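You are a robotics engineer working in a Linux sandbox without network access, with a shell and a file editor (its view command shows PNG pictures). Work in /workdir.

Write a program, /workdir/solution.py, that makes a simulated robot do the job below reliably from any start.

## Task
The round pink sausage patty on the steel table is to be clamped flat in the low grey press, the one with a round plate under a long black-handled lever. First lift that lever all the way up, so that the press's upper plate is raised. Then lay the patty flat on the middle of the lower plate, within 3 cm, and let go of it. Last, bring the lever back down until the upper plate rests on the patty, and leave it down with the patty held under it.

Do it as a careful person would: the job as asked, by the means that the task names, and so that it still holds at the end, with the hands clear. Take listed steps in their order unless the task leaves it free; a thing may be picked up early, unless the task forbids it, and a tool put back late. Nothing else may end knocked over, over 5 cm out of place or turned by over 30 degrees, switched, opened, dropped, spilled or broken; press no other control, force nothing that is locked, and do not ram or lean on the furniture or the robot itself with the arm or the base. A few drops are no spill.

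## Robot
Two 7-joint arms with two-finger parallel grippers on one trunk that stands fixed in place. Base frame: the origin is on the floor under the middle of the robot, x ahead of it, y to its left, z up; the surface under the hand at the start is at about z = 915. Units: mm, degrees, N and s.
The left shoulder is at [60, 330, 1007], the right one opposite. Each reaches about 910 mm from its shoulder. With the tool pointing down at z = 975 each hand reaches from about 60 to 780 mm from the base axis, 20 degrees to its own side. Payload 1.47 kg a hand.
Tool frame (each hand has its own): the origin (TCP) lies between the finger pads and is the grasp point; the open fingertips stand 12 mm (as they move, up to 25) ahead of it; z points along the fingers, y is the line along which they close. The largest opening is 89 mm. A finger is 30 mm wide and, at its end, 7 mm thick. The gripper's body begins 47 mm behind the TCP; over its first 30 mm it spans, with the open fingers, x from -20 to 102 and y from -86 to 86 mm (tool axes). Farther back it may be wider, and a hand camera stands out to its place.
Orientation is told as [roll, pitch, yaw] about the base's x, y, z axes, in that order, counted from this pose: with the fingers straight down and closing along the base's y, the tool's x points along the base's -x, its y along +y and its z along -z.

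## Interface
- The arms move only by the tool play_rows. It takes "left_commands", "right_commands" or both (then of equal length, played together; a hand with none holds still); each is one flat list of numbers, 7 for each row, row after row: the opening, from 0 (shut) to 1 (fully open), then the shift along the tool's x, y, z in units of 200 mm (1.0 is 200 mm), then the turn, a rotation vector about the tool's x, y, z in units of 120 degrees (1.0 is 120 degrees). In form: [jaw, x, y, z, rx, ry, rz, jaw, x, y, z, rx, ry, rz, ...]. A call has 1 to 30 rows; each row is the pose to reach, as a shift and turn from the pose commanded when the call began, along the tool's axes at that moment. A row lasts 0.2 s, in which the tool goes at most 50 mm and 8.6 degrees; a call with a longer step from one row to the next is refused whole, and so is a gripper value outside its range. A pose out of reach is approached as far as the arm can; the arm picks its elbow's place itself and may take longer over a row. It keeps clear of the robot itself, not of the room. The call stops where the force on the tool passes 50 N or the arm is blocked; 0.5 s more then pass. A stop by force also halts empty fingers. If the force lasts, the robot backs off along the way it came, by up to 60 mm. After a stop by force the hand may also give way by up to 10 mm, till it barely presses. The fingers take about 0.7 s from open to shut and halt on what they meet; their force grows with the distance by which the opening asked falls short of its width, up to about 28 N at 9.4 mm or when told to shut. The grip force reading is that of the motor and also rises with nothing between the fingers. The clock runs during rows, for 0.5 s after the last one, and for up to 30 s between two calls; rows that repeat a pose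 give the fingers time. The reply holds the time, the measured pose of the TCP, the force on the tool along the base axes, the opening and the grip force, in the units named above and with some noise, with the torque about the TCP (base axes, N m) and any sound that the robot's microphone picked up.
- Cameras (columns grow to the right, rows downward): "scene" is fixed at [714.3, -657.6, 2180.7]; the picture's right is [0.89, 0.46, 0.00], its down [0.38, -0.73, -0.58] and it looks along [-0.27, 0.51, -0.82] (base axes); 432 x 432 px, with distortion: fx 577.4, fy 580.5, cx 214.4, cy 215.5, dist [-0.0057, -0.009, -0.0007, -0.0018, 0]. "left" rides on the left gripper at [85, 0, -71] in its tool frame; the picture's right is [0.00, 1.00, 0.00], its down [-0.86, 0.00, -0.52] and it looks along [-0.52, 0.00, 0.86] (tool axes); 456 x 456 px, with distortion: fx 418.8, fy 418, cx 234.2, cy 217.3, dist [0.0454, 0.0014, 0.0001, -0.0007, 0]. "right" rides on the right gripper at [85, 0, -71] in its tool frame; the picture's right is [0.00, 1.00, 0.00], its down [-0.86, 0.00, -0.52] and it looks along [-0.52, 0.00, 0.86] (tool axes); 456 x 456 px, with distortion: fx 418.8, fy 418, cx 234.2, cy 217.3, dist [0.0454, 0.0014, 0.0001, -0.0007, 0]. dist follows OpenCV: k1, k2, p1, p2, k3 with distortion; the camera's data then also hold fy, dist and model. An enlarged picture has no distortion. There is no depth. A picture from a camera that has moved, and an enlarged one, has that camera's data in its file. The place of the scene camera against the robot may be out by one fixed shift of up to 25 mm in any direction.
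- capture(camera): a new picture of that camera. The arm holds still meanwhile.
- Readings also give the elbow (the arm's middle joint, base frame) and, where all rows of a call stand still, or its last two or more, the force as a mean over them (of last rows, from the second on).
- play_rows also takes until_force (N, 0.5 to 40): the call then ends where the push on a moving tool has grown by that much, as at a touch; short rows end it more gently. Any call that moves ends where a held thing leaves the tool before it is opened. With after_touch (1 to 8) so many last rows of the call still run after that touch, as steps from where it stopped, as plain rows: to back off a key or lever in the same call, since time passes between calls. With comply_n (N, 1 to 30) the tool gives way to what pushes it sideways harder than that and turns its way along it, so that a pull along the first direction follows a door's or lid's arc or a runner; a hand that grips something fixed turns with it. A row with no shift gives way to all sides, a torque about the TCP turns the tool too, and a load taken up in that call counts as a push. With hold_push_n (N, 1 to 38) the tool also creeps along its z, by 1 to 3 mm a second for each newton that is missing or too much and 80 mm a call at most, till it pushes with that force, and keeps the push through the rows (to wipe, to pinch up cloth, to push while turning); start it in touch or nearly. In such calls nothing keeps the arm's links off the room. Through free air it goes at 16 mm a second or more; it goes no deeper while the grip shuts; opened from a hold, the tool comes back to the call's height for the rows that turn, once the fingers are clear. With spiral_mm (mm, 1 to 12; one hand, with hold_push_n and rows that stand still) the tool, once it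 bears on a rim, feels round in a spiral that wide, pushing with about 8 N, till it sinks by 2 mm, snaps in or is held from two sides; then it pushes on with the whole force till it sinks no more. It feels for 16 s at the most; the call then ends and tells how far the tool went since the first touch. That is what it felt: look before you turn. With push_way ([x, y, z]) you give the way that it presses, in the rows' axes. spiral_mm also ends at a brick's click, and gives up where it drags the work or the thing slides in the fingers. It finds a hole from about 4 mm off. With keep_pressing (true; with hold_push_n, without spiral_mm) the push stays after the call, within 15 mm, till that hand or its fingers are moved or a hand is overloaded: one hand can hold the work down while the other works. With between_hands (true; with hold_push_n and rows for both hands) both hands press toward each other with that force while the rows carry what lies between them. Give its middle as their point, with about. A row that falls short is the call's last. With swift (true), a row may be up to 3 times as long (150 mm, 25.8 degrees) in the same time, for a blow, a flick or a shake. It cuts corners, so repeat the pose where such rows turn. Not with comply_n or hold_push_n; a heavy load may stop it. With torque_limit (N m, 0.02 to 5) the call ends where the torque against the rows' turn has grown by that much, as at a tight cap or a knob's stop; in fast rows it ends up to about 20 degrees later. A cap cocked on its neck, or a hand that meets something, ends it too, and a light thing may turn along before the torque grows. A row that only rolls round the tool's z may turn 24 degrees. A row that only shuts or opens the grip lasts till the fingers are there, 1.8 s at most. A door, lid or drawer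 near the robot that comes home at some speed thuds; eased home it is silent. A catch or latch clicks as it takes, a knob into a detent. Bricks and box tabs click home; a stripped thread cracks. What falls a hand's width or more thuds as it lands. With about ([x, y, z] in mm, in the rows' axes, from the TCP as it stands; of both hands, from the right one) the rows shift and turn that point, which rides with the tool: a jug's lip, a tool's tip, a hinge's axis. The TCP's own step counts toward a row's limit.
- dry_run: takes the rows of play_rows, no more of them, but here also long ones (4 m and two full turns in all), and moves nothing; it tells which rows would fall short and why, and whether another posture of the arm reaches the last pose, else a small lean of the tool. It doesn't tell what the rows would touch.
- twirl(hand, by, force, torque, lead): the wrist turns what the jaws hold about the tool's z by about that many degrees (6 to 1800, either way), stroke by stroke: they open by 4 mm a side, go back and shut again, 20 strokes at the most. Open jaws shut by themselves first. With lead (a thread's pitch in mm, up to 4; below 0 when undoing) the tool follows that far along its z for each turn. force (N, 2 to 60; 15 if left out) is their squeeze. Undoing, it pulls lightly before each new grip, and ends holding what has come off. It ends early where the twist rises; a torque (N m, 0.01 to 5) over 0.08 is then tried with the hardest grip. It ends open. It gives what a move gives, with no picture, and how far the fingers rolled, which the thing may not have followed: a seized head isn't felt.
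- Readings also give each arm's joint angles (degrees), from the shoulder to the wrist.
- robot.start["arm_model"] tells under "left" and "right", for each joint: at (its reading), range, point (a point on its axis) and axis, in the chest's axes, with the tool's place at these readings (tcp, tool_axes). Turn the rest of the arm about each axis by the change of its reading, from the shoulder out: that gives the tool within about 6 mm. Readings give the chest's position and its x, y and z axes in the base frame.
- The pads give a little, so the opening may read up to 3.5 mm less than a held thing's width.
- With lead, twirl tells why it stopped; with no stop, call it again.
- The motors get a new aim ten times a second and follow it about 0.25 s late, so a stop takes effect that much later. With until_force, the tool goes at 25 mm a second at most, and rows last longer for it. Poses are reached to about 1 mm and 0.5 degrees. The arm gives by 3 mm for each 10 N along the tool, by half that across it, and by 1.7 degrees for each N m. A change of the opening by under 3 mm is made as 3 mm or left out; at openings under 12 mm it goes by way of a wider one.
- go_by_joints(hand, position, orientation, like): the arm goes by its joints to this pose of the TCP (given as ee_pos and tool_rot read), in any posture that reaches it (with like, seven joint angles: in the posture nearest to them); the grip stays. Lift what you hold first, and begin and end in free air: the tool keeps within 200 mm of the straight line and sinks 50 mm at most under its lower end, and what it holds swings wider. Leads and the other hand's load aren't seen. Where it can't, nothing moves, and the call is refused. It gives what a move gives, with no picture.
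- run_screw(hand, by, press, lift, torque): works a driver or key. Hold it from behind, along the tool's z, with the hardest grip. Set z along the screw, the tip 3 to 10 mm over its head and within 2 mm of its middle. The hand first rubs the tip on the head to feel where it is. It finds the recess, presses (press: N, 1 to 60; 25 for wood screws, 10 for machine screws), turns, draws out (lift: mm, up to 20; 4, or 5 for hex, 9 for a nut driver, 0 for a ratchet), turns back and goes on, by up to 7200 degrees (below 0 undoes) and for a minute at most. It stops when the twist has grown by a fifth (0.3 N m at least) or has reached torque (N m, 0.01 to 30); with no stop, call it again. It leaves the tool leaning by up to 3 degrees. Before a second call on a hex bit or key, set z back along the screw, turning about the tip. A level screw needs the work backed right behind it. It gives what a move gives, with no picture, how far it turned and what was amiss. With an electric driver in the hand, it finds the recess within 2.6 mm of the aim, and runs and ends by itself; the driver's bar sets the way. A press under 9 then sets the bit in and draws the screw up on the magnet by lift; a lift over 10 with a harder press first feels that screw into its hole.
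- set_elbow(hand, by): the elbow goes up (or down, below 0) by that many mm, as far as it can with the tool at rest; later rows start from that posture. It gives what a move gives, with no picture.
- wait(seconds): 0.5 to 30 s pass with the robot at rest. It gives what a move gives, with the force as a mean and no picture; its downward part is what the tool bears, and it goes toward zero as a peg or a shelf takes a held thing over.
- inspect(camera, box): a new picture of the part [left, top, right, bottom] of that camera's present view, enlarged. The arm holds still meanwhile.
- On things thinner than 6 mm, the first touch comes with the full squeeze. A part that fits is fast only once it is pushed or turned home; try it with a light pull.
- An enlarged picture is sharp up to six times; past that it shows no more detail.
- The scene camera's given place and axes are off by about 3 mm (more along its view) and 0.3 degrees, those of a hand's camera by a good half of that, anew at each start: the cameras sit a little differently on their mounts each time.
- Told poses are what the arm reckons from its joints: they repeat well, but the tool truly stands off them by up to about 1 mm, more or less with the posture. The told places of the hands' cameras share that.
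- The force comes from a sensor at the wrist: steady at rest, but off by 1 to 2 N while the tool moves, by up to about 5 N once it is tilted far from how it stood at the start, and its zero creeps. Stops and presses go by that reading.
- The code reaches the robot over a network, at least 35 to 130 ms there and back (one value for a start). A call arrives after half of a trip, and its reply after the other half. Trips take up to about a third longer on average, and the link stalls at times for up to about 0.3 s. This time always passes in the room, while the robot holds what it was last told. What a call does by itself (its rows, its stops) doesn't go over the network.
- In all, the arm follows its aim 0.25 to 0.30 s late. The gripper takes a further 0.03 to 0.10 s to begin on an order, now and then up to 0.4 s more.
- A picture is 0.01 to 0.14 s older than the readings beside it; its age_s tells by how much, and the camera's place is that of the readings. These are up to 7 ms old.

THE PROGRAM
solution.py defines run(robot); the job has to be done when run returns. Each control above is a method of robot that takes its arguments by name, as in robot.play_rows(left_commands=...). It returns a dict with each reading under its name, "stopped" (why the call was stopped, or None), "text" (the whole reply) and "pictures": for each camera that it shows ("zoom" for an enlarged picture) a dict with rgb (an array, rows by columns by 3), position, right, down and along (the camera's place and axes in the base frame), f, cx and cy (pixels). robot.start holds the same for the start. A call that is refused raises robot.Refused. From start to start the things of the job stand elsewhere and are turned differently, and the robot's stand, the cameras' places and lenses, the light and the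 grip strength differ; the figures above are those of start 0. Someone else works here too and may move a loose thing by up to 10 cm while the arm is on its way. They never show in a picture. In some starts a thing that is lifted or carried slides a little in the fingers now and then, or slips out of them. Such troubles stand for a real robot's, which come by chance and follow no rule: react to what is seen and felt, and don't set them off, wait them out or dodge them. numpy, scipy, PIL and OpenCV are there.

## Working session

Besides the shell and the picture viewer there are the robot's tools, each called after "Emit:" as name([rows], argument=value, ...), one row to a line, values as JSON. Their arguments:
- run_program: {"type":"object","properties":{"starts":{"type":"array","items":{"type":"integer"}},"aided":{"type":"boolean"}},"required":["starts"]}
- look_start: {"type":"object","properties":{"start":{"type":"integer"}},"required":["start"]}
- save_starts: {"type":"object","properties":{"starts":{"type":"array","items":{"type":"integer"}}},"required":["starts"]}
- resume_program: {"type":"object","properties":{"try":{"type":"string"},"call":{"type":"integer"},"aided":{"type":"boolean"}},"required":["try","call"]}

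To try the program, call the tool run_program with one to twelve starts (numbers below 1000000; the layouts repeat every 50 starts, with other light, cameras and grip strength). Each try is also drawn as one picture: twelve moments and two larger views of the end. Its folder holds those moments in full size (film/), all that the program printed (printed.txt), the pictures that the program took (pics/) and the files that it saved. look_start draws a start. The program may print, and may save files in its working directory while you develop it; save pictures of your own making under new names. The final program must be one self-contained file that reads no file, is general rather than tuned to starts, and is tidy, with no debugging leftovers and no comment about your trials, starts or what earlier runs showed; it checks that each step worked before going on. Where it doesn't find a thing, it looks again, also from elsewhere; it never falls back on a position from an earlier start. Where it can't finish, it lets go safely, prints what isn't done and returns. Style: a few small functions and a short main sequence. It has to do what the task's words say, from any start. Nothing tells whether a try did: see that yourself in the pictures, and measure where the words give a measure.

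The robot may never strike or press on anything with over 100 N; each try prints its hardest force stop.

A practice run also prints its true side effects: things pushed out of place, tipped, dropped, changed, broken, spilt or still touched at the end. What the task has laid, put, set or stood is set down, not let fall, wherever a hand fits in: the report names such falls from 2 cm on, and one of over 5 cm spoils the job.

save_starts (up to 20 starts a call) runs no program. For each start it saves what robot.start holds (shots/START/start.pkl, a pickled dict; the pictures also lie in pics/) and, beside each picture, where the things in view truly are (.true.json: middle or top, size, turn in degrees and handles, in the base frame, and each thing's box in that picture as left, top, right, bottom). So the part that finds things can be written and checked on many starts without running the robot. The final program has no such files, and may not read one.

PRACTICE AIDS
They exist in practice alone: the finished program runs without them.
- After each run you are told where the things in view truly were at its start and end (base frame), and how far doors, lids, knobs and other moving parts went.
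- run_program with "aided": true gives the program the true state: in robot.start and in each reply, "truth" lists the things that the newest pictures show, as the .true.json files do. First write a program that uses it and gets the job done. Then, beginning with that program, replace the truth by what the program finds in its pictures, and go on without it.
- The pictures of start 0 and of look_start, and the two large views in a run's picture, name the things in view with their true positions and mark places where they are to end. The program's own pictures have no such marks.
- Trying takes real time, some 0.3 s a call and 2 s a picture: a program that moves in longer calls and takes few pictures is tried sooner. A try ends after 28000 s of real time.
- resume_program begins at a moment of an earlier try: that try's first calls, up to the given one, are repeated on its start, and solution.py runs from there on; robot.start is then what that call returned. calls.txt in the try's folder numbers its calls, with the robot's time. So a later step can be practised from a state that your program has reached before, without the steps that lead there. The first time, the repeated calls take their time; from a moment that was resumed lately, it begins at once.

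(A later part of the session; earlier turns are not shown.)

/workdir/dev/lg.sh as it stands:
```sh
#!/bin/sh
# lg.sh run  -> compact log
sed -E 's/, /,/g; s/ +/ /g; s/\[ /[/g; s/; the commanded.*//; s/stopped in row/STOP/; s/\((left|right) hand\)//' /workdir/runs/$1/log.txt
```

Emit:
run_program(starts=[207,307,357,180,230,223,273,63,97,74,86,52])

```text
start 207: the program ran to its end; ended at 432 s after 205 calls; force stops 0; side effects: none; picture: runs/030_start207/film.png
truly, at the start (base frame, mm): tortilla press lever middle [770.0, 58.0, 978.0], turned to 95.0 degrees (shut 0.0, open 102.0); sausage patty middle [507.0, -333.0, 921.0], turned 130.0 degrees; citrus press lever middle [558.0, -353.0, 1294.0], turned to -0.0 degrees (shut 0.0, open 110.0); can of tomato soup middle [352.0, 380.0, 971.0], turned 86.0 degrees; can of tomato soup middle [354.0, 477.0, 971.0], turned 88.0 degrees; dough ball middle [358.0, -124.0, 939.0], turned 88.0 degrees; dough ball middle [361.0, -44.0, 939.0], turned 88.0 degrees; dough ball middle [365.0, 36.0, 939.0], turned 88.0 degrees; small cookie sheet middle [361.0, -44.0, 927.0], turned 88.0 degrees
truly, at the end (base frame, mm): tortilla press lever middle [771.0, 58.0, 965.0], turned to 99.4 degrees (shut 0.0, open 102.0); sausage patty middle [704.0, 64.0, 936.0], turned -133.0 degrees; tortilla press plate top [686.0, 62.0, 930.0], turned 88.0 degrees
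truly, parts that move: tortilla press lever turns from 0 (shut) to 102 (open) degrees: 95 at the start, -0 to 99.9 on the way, 99.4 at the end; citrus press lever turns from 0 (shut) to 110 (open) degrees: -0 at the start, -0 to -0 on the way, -0 at the end; rolling pin drawer slides from 0 (shut) to 338 (open) mm: 0 at the start, 0 to 0 on the way, 0 at the end

start 307: the program ran to its end; ended at 268 s after 124 calls; force stops 0; side effects: none; picture: runs/030_start307/film.png
truly, at the start (base frame, mm): tortilla press lever middle [770.0, 58.0, 978.0], turned to 95.0 degrees (shut 0.0, open 102.0); sausage patty middle [507.0, -333.0, 921.0], turned 130.0 degrees; tortilla press plate top [686.0, 62.0, 930.0], turned 88.0 degrees; citrus press lever middle [558.0, -353.0, 1294.0], turned to -0.0 degrees (shut 0.0, open 110.0); can of tomato soup middle [353.0, 380.0, 971.0], turned 86.0 degrees; can of tomato soup middle [354.0, 477.0, 971.0], turned 88.0 degrees; can opener head middle [667.0, 403.0, 1147.0], slid to 0.0 (shut 0.0, open 85.0); dough ball middle [358.0, -124.0, 939.0], turned 88.0 degrees; can opener crank middle [673.0, 457.0, 1274.0], turned to 0.0 degrees (shut 0.0, open 360.0); blender plug middle [241.0, -620.0, 990.0], turned 88.0 degrees; blender jug middle [434.0, -683.0, 1168.0], turned 88.0 degrees; blender lid middle [432.0, -708.0, 1277.0], turned 88.0 degrees; dough ball middle [361.0, -44.0, 939.0], turned 88.0 degrees; dough ball middle [365.0, 36.0, 939.0], turned 88.0 degrees; small cookie sheet middle [361.0, -44.0, 927.0], turned 88.0 degrees; blender cord middle [294.0, -651.0, 928.0]
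truly, at the end (base frame, mm): tortilla press lever middle [771.0, 58.0, 965.0], turned to 99.4 degrees (shut 0.0, open 102.0); sausage patty middle [695.0, 48.0, 936.0], turned -118.0 degrees; tortilla press plate top [686.0, 62.0, 930.0], turned 88.0 degrees
truly, parts that move: tortilla press lever turns from 0 (shut) to 102 (open) degrees: 95 at the start, -0 to 100 on the way, 99.4 at the end; citrus press lever turns from 0 (shut) to 110 (open) degrees: -0 at the start, -0 to -0 on the way, -0 at the end; can opener head slides from 0 (shut) to 85 (open) mm: 0 at the start, 0 to 0 on the way, 0 at the end; can opener crank turns from 0 (shut) to 360 (open) degrees: 0 at the start, 0 to 0 on the way, 0 at the end; scoop drawer slides from 0 (shut) to 338 (open) mm: 0 at the start, 0 to 0 on the way, 0 at the end; blender speed dial turns from 0 (shut) to 120 (open) degrees: 0 at the start, 0 to 0 on the way, 0 at the end

start 357: the program ran to its end; ended at 276 s after 126 calls; force stops 0; side effects: none; picture: runs/030_start357/film.png
truly, at the start (base frame, mm): tortilla press lever middle [770.0, 58.0, 978.0], turned to 95.0 degrees (shut 0.0, open 102.0); sausage patty middle [507.0, -333.0, 921.0], turned 130.0 degrees; citrus press lever middle [558.0, -353.0, 1294.0], turned to -0.0 degrees (shut 0.0, open 110.0); dough ball middle [358.0, -124.0, 939.0], turned 88.0 degrees; blender plug middle [241.0, -620.0, 990.0], turned 88.0 degrees; blender jug middle [434.0, -683.0, 1168.0], turned 88.0 degrees; dough ball middle [361.0, -44.0, 939.0], turned 88.0 degrees; small cookie sheet middle [361.0, -44.0, 927.0], turned 88.0 degrees; blender cord middle [294.0, -651.0, 928.0]
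truly, at the end (base frame, mm): tortilla press lever middle [771.0, 58.0, 965.0], turned to 99.4 degrees (shut 0.0, open 102.0); sausage patty middle [691.0, 46.0, 936.0], turned -131.0 degrees; tortilla press plate top [686.0, 62.0, 930.0], turned 88.0 degrees
truly, parts that move: tortilla press lever turns from 0 (shut) to 102 (open) degrees: 95 at the start, -0 to 100 on the way, 99.4 at the end; citrus press lever turns from 0 (shut) to 110 (open) degrees: -0 at the start, -0 to -0 on the way, -0 at the end; can opener head slides from 0 (shut) to 85 (open) mm: 0 at the start, 0 to 0 on the way, 0 at the end; scoop drawer slides from 0 (shut) to 338 (open) mm: 0 at the start, 0 to 0 on the way, 0 at the end

start 180: the program ran to its end; ended at 295 s after 140 calls; force stops 0; side effects: none; picture: runs/030_start180/film.png
truly, at the start (base frame, mm): tortilla press lever middle [735.0, 227.0, 978.0], turned to 95.0 degrees (shut 0.0, open 102.0); sausage patty middle [436.0, -147.0, 921.0], turned 104.0 degrees; tortilla press plate top [652.0, 218.0, 930.0], turned 96.0 degrees; citrus press lever middle [587.0, -211.0, 1294.0], turned to -0.0 degrees (shut 0.0, open 110.0); blender plug middle [314.0, -522.0, 990.0], turned 96.0 degrees; blender jug middle [514.0, -556.0, 1168.0], turned 96.0 degrees; blender lid middle [517.0, -581.0, 1277.0], turned 96.0 degrees; blender cord middle [371.0, -546.0, 928.0]; blender middle [517.0, -581.0, 990.0], turned 96.0 degrees; dough ball middle [355.0, -15.0, 939.0], turned 96.0 degrees; dough ball middle [338.0, 144.0, 939.0], turned 96.0 degrees
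truly, at the end (base frame, mm): tortilla press lever middle [736.0, 227.0, 966.0], turned to 99.3 degrees (shut 0.0, open 102.0); sausage patty middle [653.0, 213.0, 936.0], turned -102.0 degrees; tortilla press plate top [652.0, 218.0, 930.0], turned 96.0 degrees
truly, parts that move: tortilla press lever turns from 0 (shut) to 102 (open) degrees: 95 at the start, -0 to 100 on the way, 99.3 at the end; citrus press lever turns from 0 (shut) to 110 (open) degrees: -0 at the start, -0 to -0 on the way, -0 at the end; can opener head slides from 0 (shut) to 85 (open) mm: 0 at the start, 0 to 0 on the way, 0 at the end; can opener crank turns from 0 (shut) to 360 (open) degrees: 0 at the start, 0 to 0 on the way, 0 at the end

start 230: the program ran to its end; ended at 335 s after 144 calls; force stops 0; side effects: none; picture: runs/030_start230/film.png
truly, at the start (base frame, mm): tortilla press lever middle [735.0, 227.0, 978.0], turned to 95.0 degrees (shut 0.0, open 102.0); sausage patty middle [436.0, -147.0, 921.0], turned 104.0 degrees; tortilla press plate top [652.0, 218.0, 930.0], turned 96.0 degrees; citrus press lever middle [587.0, -211.0, 1294.0], turned to -0.0 degrees (shut 0.0, open 110.0); blender plug middle [314.0, -522.0, 990.0], turned 96.0 degrees; blender jug middle [514.0, -556.0, 1168.0], turned 96.0 degrees; blender lid middle [517.0, -581.0, 1277.0], turned 96.0 degrees; blender cord middle [371.0, -546.0, 928.0]; blender middle [517.0, -581.0, 990.0], turned 96.0 degrees; dough ball middle [355.0, -15.0, 939.0], turned 96.0 degrees
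truly, at the end (base frame, mm): tortilla press lever middle [736.0, 227.0, 966.0], turned to 99.2 degrees (shut 0.0, open 102.0); sausage patty middle [649.0, 214.0, 936.0], turned 85.0 degrees; tortilla press plate top [652.0, 218.0, 930.0], turned 96.0 degrees
truly, parts that move: tortilla press lever turns from 0 (shut) to 102 (open) degrees: 95 at the start, -0 to 100 on the way, 99.2 at the end; citrus press lever turns from 0 (shut) to 110 (open) degrees: -0 at the start, -0 to -0 on the way, -0 at the end; can opener crank turns from 0 (shut) to 360 (open) degrees: 0 at the start, 0 to 0 on the way, 0 at the end; can opener head slides from 0 (shut) to 85 (open) mm: 0 at the start, 0 to 0 on the way, 0 at the end

start 223: the program ran to its end; ended at 490 s after 209 calls; force stops 0; side effects: none; picture: runs/030_start223/film.png
truly, at the start (base frame, mm): tortilla press lever middle [750.0, 225.0, 978.0], turned to 95.0 degrees (shut 0.0, open 102.0); sausage patty middle [507.0, -190.0, 921.0], turned 40.0 degrees; citrus press lever middle [584.0, -207.0, 1294.0], turned to -0.0 degrees (shut 0.0, open 110.0); blender plug middle [298.0, -506.0, 990.0], turned 94.0 degrees; blender cord middle [354.0, -532.0, 928.0]; blender middle [497.0, -573.0, 990.0], turned 94.0 degrees; dough ball middle [360.0, -1.0, 939.0], turned 94.0 degrees; dough ball middle [350.0, 159.0, 939.0], turned 94.0 degrees
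truly, at the end (base frame, mm): tortilla press lever middle [751.0, 225.0, 966.0], turned to 99.3 degrees (shut 0.0, open 102.0); sausage patty middle [668.0, 220.0, 936.0], turned 87.0 degrees; tortilla press plate top [667.0, 219.0, 930.0], turned 94.0 degrees
truly, parts that move: tortilla press lever turns from 0 (shut) to 102 (open) degrees: 95 at the start, -0 to 100.1 on the way, 99.3 at the end; citrus press lever turns from 0 (shut) to 110 (open) degrees: -0 at the start, -0 to -0 on the way, -0 at the end

start 273: the program ran to its end; ended at 350 s after 162 calls; force stops 0; side effects: none; picture: runs/030_start273/film.png
truly, at the start (base frame, mm): tortilla press lever middle [750.0, 225.0, 978.0], turned to 95.0 degrees (shut 0.0, open 102.0); sausage patty middle [507.0, -190.0, 921.0], turned 40.0 degrees; tortilla press plate top [667.0, 219.0, 930.0], turned 94.0 degrees; citrus press lever middle [584.0, -207.0, 1294.0], turned to -0.0 degrees (shut 0.0, open 110.0); blender plug middle [298.0, -506.0, 990.0], turned 94.0 degrees; blender jug middle [496.0, -548.0, 1168.0], turned 94.0 degrees; blender lid middle [497.0, -573.0, 1277.0], turned 94.0 degrees; blender cord middle [354.0, -532.0, 928.0]; blender middle [497.0, -573.0, 990.0], turned 94.0 degrees; blender speed dial middle [590.0, -567.0, 1000.0], turned to 0.0 degrees (shut 0.0, open 120.0); dough ball middle [360.0, -1.0, 939.0], turned 94.0 degrees
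truly, at the end (base frame, mm): tortilla press lever middle [751.0, 225.0, 966.0], turned to 99.3 degrees (shut 0.0, open 102.0); sausage patty middle [666.0, 218.0, 936.0], turned -10.0 degrees; tortilla press plate top [667.0, 219.0, 930.0], turned 94.0 degrees
truly, parts that move: tortilla press lever turns from 0 (shut) to 102 (open) degrees: 95 at the start, -0 to 100.1 on the way, 99.3 at the end; citrus press lever turns from 0 (shut) to 110 (open) degrees: -0 at the start, -0 to -0 on the way, -0 at the end; blender speed dial turns from 0 (shut) to 120 (open) degrees: 0 at the start, 0 to 0 on the way, 0 at the end; can opener head slides from 0 (shut) to 85 (open) mm: 0 at the start, 0 to 0 on the way, 0 at the end; can opener crank turns from 0 (shut) to 360 (open) degrees: 0 at the start, 0 to 0 on the way, 0 at the end

start 63: the program ran to its end; ended at 224 s after 124 calls; force stops 0; side effects: none; picture: runs/030_start63/film.png
truly, at the start (base frame, mm): tortilla press lever middle [406.0, -59.0, 978.0], turned to 95.0 degrees (shut 0.0, open 102.0); sausage patty middle [576.0, 89.0, 921.0], turned -72.0 degrees; tortilla press plate top [489.0, -52.0, 930.0], turned -85.0 degrees; citrus press lever middle [563.0, 376.0, 1294.0], turned to -0.0 degrees (shut 0.0, open 110.0); juice glass middle [299.0, 524.0, 958.0], turned -85.0 degrees; orange half middle [340.0, 141.0, 933.0], turned -85.0 degrees; orange half middle [372.0, 57.0, 933.0], turned -85.0 degrees; can opener crank middle [553.0, -442.0, 1274.0], turned to 0.0 degrees (shut 0.0, open 360.0); can opener head middle [553.0, -388.0, 1147.0], slid to 0.0 (shut 0.0, open 85.0)
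truly, at the end (base frame, mm): tortilla press lever middle [405.0, -59.0, 966.0], turned to 99.3 degrees (shut 0.0, open 102.0); sausage patty middle [488.0, -53.0, 937.0], turned -75.0 degrees; tortilla press plate top [489.0, -52.0, 930.0], turned -85.0 degrees
truly, parts that move: tortilla press lever turns from 0 (shut) to 102 (open) degrees: 95 at the start, -0 to 100.2 on the way, 99.3 at the end; citrus press lever turns from 0 (shut) to 110 (open) degrees: -0 at the start, -0 to -0 on the way, -0 at the end; can opener crank turns from 0 (shut) to 360 (open) degrees: 0 at the start, 0 to 0 on the way, 0 at the end; can opener head slides from 0 (shut) to 85 (open) mm: 0 at the start, 0 to 0 on the way, 0 at the end; rolling pin drawer slides from 0 (shut) to 338 (open) mm: 0 at the start, 0 to 0 on the way, 0 at the end

start 97: the program ran to its end; ended at 224 s after 116 calls; force stops 0; side effects: none; picture: runs/030_start97/film.png
truly, at the start (base frame, mm): tortilla press lever middle [454.0, -55.0, 978.0], turned to 95.0 degrees (shut 0.0, open 102.0); sausage patty middle [643.0, 198.0, 921.0], turned -72.0 degrees; citrus press lever middle [626.0, 375.0, 1294.0], turned to -0.0 degrees (shut 0.0, open 110.0); juice glass middle [367.0, 532.0, 958.0], turned -87.0 degrees; orange half middle [466.0, 219.0, 933.0], turned -87.0 degrees; orange half middle [495.0, 135.0, 933.0], turned -87.0 degrees; can opener crank middle [589.0, -442.0, 1274.0], turned to 0.0 degrees (shut 0.0, open 360.0)
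truly, at the end (base frame, mm): tortilla press lever middle [454.0, -55.0, 965.0], turned to 99.4 degrees (shut 0.0, open 102.0); sausage patty middle [539.0, -50.0, 936.0], turned -96.0 degrees; tortilla press plate top [538.0, -50.0, 930.0], turned -87.0 degrees
truly, parts that move: tortilla press lever turns from 0 (shut) to 102 (open) degrees: 95 at the start, -0 to 100.2 on the way, 99.4 at the end; citrus press lever turns from 0 (shut) to 110 (open) degrees: -0 at the start, -0 to -0 on the way, -0 at the end; can opener crank turns from 0 (shut) to 360 (open) degrees: 0 at the start, 0 to 0 on the way, 0 at the end; can opener head slides from 0 (shut) to 85 (open) mm: 0 at the start, 0 to 0 on the way, 0 at the end; rolling pin drawer slides from 0 (shut) to 338 (open) mm: 0 at the start, 0 to 0 on the way, 0 at the end; scoop drawer slides from 0 (shut) to 338 (open) mm: 0 at the start, 0 to 0 on the way, 0 at the end

start 74: the program ran to its end; ended at 248 s after 125 calls; force stops 0; side effects: none; picture: runs/030_start74/film.png
truly, at the start (base frame, mm): tortilla press lever middle [448.0, -119.0, 978.0], turned to 95.0 degrees (shut 0.0, open 102.0); sausage patty middle [631.0, 106.0, 921.0], turned -141.0 degrees; tortilla press plate top [531.0, -128.0, 930.0], turned -96.0 degrees; juice glass middle [458.0, 473.0, 958.0], turned -96.0 degrees; orange half middle [398.0, 161.0, 933.0], turned -96.0 degrees; citrus press lever middle [687.0, 277.0, 1294.0], turned to -0.0 degrees (shut 0.0, open 110.0); orange half middle [413.0, 73.0, 933.0], turned -96.0 degrees; can opener crank middle [517.0, -523.0, 1274.0], turned to 0.0 degrees (shut 0.0, open 360.0)
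truly, at the end (base frame, mm): tortilla press lever middle [447.0, -119.0, 966.0], turned to 99.2 degrees (shut 0.0, open 102.0); sausage patty middle [532.0, -129.0, 936.0], turned -167.0 degrees; tortilla press plate top [531.0, -128.0, 930.0], turned -96.0 degrees
truly, parts that move: tortilla press lever turns from 0 (shut) to 102 (open) degrees: 95 at the start, -0 to 100.1 on the way, 99.2 at the end; citrus press lever turns from 0 (shut) to 110 (open) degrees: -0 at the start, -0 to -0 on the way, -0 at the end; can opener crank turns from 0 (shut) to 360 (open) degrees: 0 at the start, 0 to 0 on the way, 0 at the end; can opener head slides from 0 (shut) to 85 (open) mm: 0 at the start, 0 to 0 on the way, 0 at the end; rolling pin drawer slides from 0 (shut) to 338 (open) mm: 0 at the start, 0 to 0 on the way, 0 at the end; scoop drawer slides from 0 (shut) to 338 (open) mm: 0 at the start, 0 to 0 on the way, 0 at the end

start 86: the program ran to its end; ended at 278 s after 145 calls; force stops 0; side effects: none; picture: runs/030_start86/film.png
truly, at the start (base frame, mm): tortilla press lever middle [433.0, -108.0, 978.0], turned to 95.0 degrees (shut 0.0, open 102.0); sausage patty middle [478.0, 41.0, 921.0], turned 41.0 degrees; tortilla press plate top [517.0, -117.0, 930.0], turned -96.0 degrees; orange half middle [426.0, 270.0, 933.0], turned -96.0 degrees; juice glass middle [441.0, 484.0, 958.0], turned -96.0 degrees; citrus press lever middle [672.0, 288.0, 1294.0], turned to -0.0 degrees (shut 0.0, open 110.0); orange half middle [441.0, 182.0, 933.0], turned -96.0 degrees; can opener head middle [514.0, -459.0, 1147.0], slid to 0.0 (shut 0.0, open 85.0)
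truly, at the end (base frame, mm): tortilla press lever middle [433.0, -108.0, 965.0], turned to 99.3 degrees (shut 0.0, open 102.0); sausage patty middle [518.0, -116.0, 936.0], turned -7.0 degrees; tortilla press plate top [517.0, -117.0, 930.0], turned -96.0 degrees
truly, parts that move: tortilla press lever turns from 0 (shut) to 102 (open) degrees: 95 at the start, -0 to 100.1 on the way, 99.3 at the end; citrus press lever turns from 0 (shut) to 110 (open) degrees: -0 at the start, -0 to -0 on the way, -0 at the end; can opener head slides from 0 (shut) to 85 (open) mm: 0 at the start, 0 to 0 on the way, 0 at the end; rolling pin drawer slides from 0 (shut) to 338 (open) mm: 0 at the start, 0 to 0 on the way, 0 at the end; scoop drawer slides from 0 (shut) to 338 (open) mm: 0 at the start, 0 to 0 on the way, 0 at the end

start 52: the program ran to its end; ended at 531 s after 270 calls; force stops 0; side effects: none; picture: runs/030_start52/film.png
truly, at the start (base frame, mm): tortilla press lever middle [481.0, -15.0, 978.0], turned to 95.0 degrees (shut 0.0, open 102.0); sausage patty middle [631.0, 275.0, 921.0], turned -134.0 degrees; tortilla press plate top [565.0, -14.0, 930.0], turned -89.0 degrees; citrus press lever middle [668.0, 408.0, 1294.0], turned to -0.0 degrees (shut 0.0, open 110.0); can opener crank middle [602.0, -407.0, 1274.0], turned to 0.0 degrees (shut 0.0, open 360.0); can opener head middle [605.0, -353.0, 1147.0], slid to 0.0 (shut 0.0, open 85.0); orange half middle [484.0, 258.0, 933.0], turned -89.0 degrees; orange half middle [510.0, 172.0, 933.0], turned -89.0 degrees; juice glass middle [415.0, 574.0, 958.0], turned -89.0 degrees
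truly, at the end (base frame, mm): tortilla press lever middle [480.0, -15.0, 965.0], turned to 99.4 degrees (shut 0.0, open 102.0); sausage patty middle [566.0, -17.0, 936.0], turned 179.0 degrees; tortilla press plate top [565.0, -14.0, 930.0], turned -89.0 degrees
truly, parts that move: tortilla press lever turns from 0 (shut) to 102 (open) degrees: 95 at the start, -0 to 100.1 on the way, 99.4 at the end; citrus press lever turns from 0 (shut) to 110 (open) degrees: -0 at the start, -0 to -0 on the way, -0 at the end; can opener crank turns from 0 (shut) to 360 (open) degrees: 0 at the start, 0 to 0 on the way, 0 at the end; can opener head slides from 0 (shut) to 85 (open) mm: 0 at the start, 0 to 0 on the way, 0 at the end; rolling pin drawer slides from 0 (shut) to 338 (open) mm: 0 at the start, 0 to 0 on the way, 0 at the end
```

```bash
cd /workdir; cp -r src src_bak7; for r in 52 223 207; do echo == $r; dev/lg.sh 030_start$r | grep -E "work_lever|swing_lever|lever_angle|plan_move|lift_patty|is_clamped|find_patty|STOP|home_in None|ease_down False" | sed -E 's/ choice.*\) / /; s/ q \[[^]]*\]//' | cut -c1-140; done
```

```text
== 52
>> find_patty [634.4 274.9 915. ] [0.0s]
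>> swing_lever bears [0.1s]
>> work_lever True angle 100.0 [2.8s]
>> lever_angle 100.5 [0.0s]
>> find_patty [634.9 274.9 915. ] [0.1s]
>> plan_move (carry_task,[566.5 -15.6 930. ],Plan left score 0.89 room 1.00 [1.5s]
>> find_patty [630.4 276. 915. ] [0.1s]
>> home_in None [1.2s]
>> find_patty [630.5 276. 915. ] [0.1s]
>> plan_move (carry_task,[566.5 -15.6 930. ],Plan left score 0.58 room 0.72 [8.3s]
>> find_patty [630.8 274.4 915. ] [0.1s]
>> find_patty [630.5 273.4 915. ] [0.1s]
>> lift_patty True [0.0s]
#80 play n29 143.8 l [574.2,127.7,964.3] [-0.1,-8.4,113.7] F [-0.4,-0.2,-0.3] op 70.9 0.1 STOP 9 : the held thing left the tool
>> find_patty [584.1 161.4 915. ] [0.1s]
>> plan_move (carry_task,[566.5 -15.6 930. ],Plan right score 0.84 room 1.00 [1.5s]
>> find_patty [583.2 161.4 915. ] [0.2s]
>> find_patty None [0.2s]
>> home_in None [1.6s]
>> find_patty [582.5 161.4 915. ] [0.2s]
>> plan_move (carry_task,[566.5 -15.6 930. ],Plan left score 0.76 room 1.00 [1.6s]
>> find_patty [586.1 161.1 915. ] [0.1s]
>> find_patty [586.3 160.3 915. ] [0.1s]
>> lift_patty True [0.0s]
#114 play n23 201.1 l [567.3,109.0,972.4] [0.0,18.6,175.6] F [0.0,-0.1,0.0] op 70.9 0.0 STOP 3 : the held thing left the tool
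>> find_patty [587. 149.1 915. ] [0.1s]
>> plan_move (carry_task,[566.5 -15.6 930. ],Plan left score 0.92 room 1.00 [1.6s]
>> find_patty [586. 152.3 915. ] [0.1s]
>> home_in None [0.2s]
>> find_patty [586.2 151.9 915. ] [0.1s]
>> plan_move (carry_task,[566.5 -15.6 930. ],Plan left score 0.65 room 0.83 [9.1s]
>> find_patty [585.4 148.8 915. ] [0.1s]
>> find_patty [585.7 149.4 915. ] [0.1s]
#137 play n4 247.1 l [583.6,151.1,967.2] [0.3,18.5,136.8] F [0.1,-0.2,-0.3] op 70.9 0.0 STOP 4 : the held thing left the tool
>> lift_patty False [0.0s]
>> find_patty [585.9 145.3 915. ] [0.1s]
>> plan_move (carry_task,[566.5 -15.6 930. ],Plan left score 0.20 room 0.57 [18.9s]
>> find_patty [589.7 146.7 915. ] [0.1s]
>> find_patty [590.4 147.5 915. ] [0.1s]
>> lift_patty True [0.0s]
#153 play n25 296.6 l [511.5,-47.8,973.7] [-0.2,17.2,-122.8] F [-0.5,0.4,0.4] op 70.9 0.0 STOP 22 : the held thing left the tool
>> find_patty [472.6 -55.6 925. ] [0.1s]
>> plan_move (carry_task,[566.5 -15.6 930. ],Plan left score 0.90 room 1.00 [1.8s]
>> find_patty [471.2 -53.7 925. ] [0.1s]
>> home_in None [0.2s]
>> find_patty [470.7 -53.7 925. ] [0.1s]
>> plan_move (carry_task,[566.5 -15.6 930. ],Plan right score 0.62 room 0.77 [8.8s]
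>> find_patty [468.1 -55.1 925. ] [0.1s]
>> find_patty [469.2 -54.9 925. ] [0.1s]
>> lift_patty True [0.0s]
#180 play n27 349.4 r [360.4,64.7,964.9] [0.4,13.2,-159.5] F [0.3,0.5,0.6] op 70.9 0.2 STOP 10 : the held thing left the tool
>> find_patty [400.6 20.8 915. ] [0.1s]
>> plan_move (carry_task,[566.5 -15.6 930. ],Plan right score 0.92 room 1.00 [1.6s]
>> find_patty [400.1 21.6 915. ] [0.1s]
>> find_patty [400.3 20.9 915. ] [0.1s]
>> lift_patty True [0.0s]
#196 play n16 379.1 r [504.1,35.0,963.4] [-0.3,-2.0,-53.6] F [0.0,0.2,0.8] op 70.9 0.0 STOP 12 : the held thing left the tool
>> find_patty [466.6 40.3 925. ] [0.1s]
>> plan_move (carry_task,[566.5 -15.6 930. ],Plan right score 0.64 room 1.00 [1.6s]
>> find_patty [466.8 40.9 925. ] [0.2s]
>> find_patty [467.9 39.9 925. ] [0.2s]
#208 play n3 399.9 r [464.3,41.9,965.4] [0.0,-16.1,-27.9] F [0.1,0.3,1.1] op 70.9 0.1 STOP 3 : the held thing left the tool
>> lift_patty False [0.0s]
>> find_patty [465.3 38.9 925. ] [0.1s]
>> plan_move (carry_task,[566.5 -15.6 930. ],Plan right score 0.41 room 0.55 [20.6s]
>> find_patty [463.8 38.1 925. ] [0.2s]
>> find_patty [463.7 38.9 925. ] [0.2s]
>> lift_patty True [0.0s]
#222 play n8 444.6 r [565.5,-15.9,959.6] [-0.2,-36.8,-26.7] F [0.2,-0.3,1.3] op 73.9 6.0 STOP 8 : the force on the tool changed by as much a
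#223 play n4 445.9 r [565.0,-15.2,959.6] [-0.2,-36.8,-26.8] F [0.0,0.1,1.5] op 73.9 5.9 STOP 3 : the force on the tool changed by as much as
>> ease_down False [0.0s]
>> find_patty [565.8 -16.4 930. ] [0.1s]
>> swing_lever bears [0.1s]
>> work_lever True angle 0.1 [2.6s]
>> lever_angle 0.5 [0.0s]
>> find_patty None [0.0s]
>> is_clamped True [0.0s]
== 223
>> find_patty [505.4 -191.3 915. ] [0.1s]
>> swing_lever bears [0.1s]
>> work_lever True angle 100.3 [12.0s]
>> lever_angle 101.5 [0.0s]
>> find_patty [505.8 -191.7 915. ] [0.1s]
>> plan_move (carry_task,[506.2 379.5 915. ],Plan left score 0.48 room 1.00 [21.8s]
>> find_patty [506.8 -190.3 915. ] [0.1s]
>> home_in None [1.3s]
>> find_patty [507.1 -190. 915. ] [0.1s]
>> plan_move (carry_task,[506.2 379.5 915. ],Plan left score 0.18 room 0.55 [67.2s]
>> find_patty [506.8 -190. 915. ] [0.1s]
>> find_patty [505.1 -189. 915. ] [0.1s]
>> lift_patty True [0.0s]
#82 play n19 211.6 l [504.4,379.5,941.1] [0.3,44.5,-169.1] F [0.7,-0.1,0.3] op 74.5 7.3 STOP 19 : the force on the tool changed by as much a
>> find_patty [506.9 380.6 915. ] [0.1s]
>> plan_move (carry_task,[666.7 219.3 930. ],Plan left score 0.68 room 0.82 [4.9s]
>> find_patty [506.4 379.5 915. ] [0.1s]
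>> home_in None [1.2s]
>> find_patty [506.1 379.5 915. ] [0.1s]
>> plan_move (carry_task,[666.7 219.3 930. ],Plan left score 0.51 room 0.72 [4.8s]
>> find_patty [505.8 381.1 915. ] [0.1s]
>> find_patty [503.3 381. 915. ] [0.1s]
>> lift_patty True [0.0s]
#108 play n20 264.3 l [619.9,359.7,965.6] [0.2,-6.2,154.3] F [-0.3,0.1,-0.4] op 71.8 0.1 STOP 7 : the held thing left the tool
>> find_patty [548.6 378.6 915. ] [0.1s]
>> plan_move (carry_task,[666.7 219.3 930. ],Plan left score 0.61 room 0.72 [4.5s]
>> find_patty [550.5 377.9 915. ] [0.1s]
>> home_in None [1.2s]
>> find_patty [550.5 377.9 915. ] [0.1s]
>> plan_move (carry_task,[666.7 219.3 930. ],Plan left score 0.12 room 0.43 [41.7s]
>> find_patty [551.8 377.6 915. ] [0.1s]
>> find_patty [543.8 381.1 915. ] [0.3s]
>> lift_patty True [0.0s]
#142 play n22 350.3 l [624.1,372.7,972.4] [-0.2,-20.9,-32.7] F [-0.1,0.5,-0.1] op 71.0 0.0 STOP 5 : the held thing left the tool
>> find_patty [590.3 370.7 915. ] [0.1s]
>> plan_move (carry_task,[666.7 219.3 930. ],Plan left score 0.60 room 0.77 [4.3s]
>> find_patty [589.3 369.1 915. ] [0.1s]
>> find_patty [595.6 370.1 915. ] [0.2s]
>> lift_patty True [0.0s]
#161 play n13 392.9 l [668.5,220.6,952.9] [0.2,-7.9,-127.2] F [-0.2,-0.4,-0.2] op 74.5 6.6 STOP 13 : the force on the tool changed by as muc
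>> find_patty [667.4 219.5 930. ] [0.1s]
>> swing_lever bears [0.1s]
>> work_lever True angle 0.2 [6.5s]
>> lever_angle 2.5 [0.0s]
>> find_patty None [0.0s]
>> is_clamped True [0.0s]
== 207
>> find_patty [509.8 -333.2 915. ] [0.1s]
#30 play n4 79.5 l [863.6,56.8,995.1] [77.6,36.5,-146.3] F [1.9,1.7,-3.9] op 30.9 2.9 STOP 4 : the arm was blocked (hand on something outsid
>> swing_lever stalls [0.0s]
>> swing_lever bears [0.1s]
>> work_lever True angle 100.7 [60.9s]
>> lever_angle 99.0 [0.0s]
>> find_patty [509.5 -333.4 915. ] [0.1s]
>> plan_move (carry_task,[690.6 62.2 930. ],Plan right score 0.35 room 0.62 [7.6s]
>> find_patty [506.8 -333. 915. ] [0.1s]
>> find_patty [505.8 -332.9 915. ] [0.1s]
>> lift_patty True [0.0s]
#120 play n27 246.4 r [514.1,-248.8,968.0] [0.2,42.6,-151.8] F [0.0,0.2,0.5] op 71.6 0.1 STOP 7 : the held thing left the tool
>> find_patty [511.9 -277.6 915. ] [0.1s]
>> plan_move (carry_task,[690.6 62.2 930. ],Plan right score 0.34 room 0.72 [3.7s]
>> find_patty [511.7 -276.3 915. ] [0.1s]
>> find_patty [510.5 -277.1 915. ] [0.1s]
>> lift_patty True [0.0s]
#136 play n24 279.9 r [701.2,35.0,974.4] [0.8,51.2,-93.5] F [0.3,0.3,0.4] op 71.6 0.1 STOP 24 : the arm was blocked
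>> find_patty [700.9 38.2 930. ] [0.1s]
>> plan_move (carry_task,[690.6 62.2 930. ],Plan right score 0.42 room 0.78 [12.8s]
>> find_patty [700.1 37.3 930. ] [0.1s]
>> find_patty [700.7 37. 930. ] [0.1s]
>> lift_patty True [0.0s]
>> find_patty [703.9 63.6 930. ] [0.1s]
#193 play n3 413.1 l [895.4,43.3,967.6] [72.4,23.7,-144.6] F [-4.0,-0.7,3.4] op 30.9 1.6 STOP 3 : the arm was blocked (hand on something out
>> swing_lever bears [0.1s]
>> work_lever True angle 0.8 [19.5s]
>> lever_angle 0.5 [0.0s]
>> find_patty None [0.0s]
>> is_clamped True [0.0s]
```

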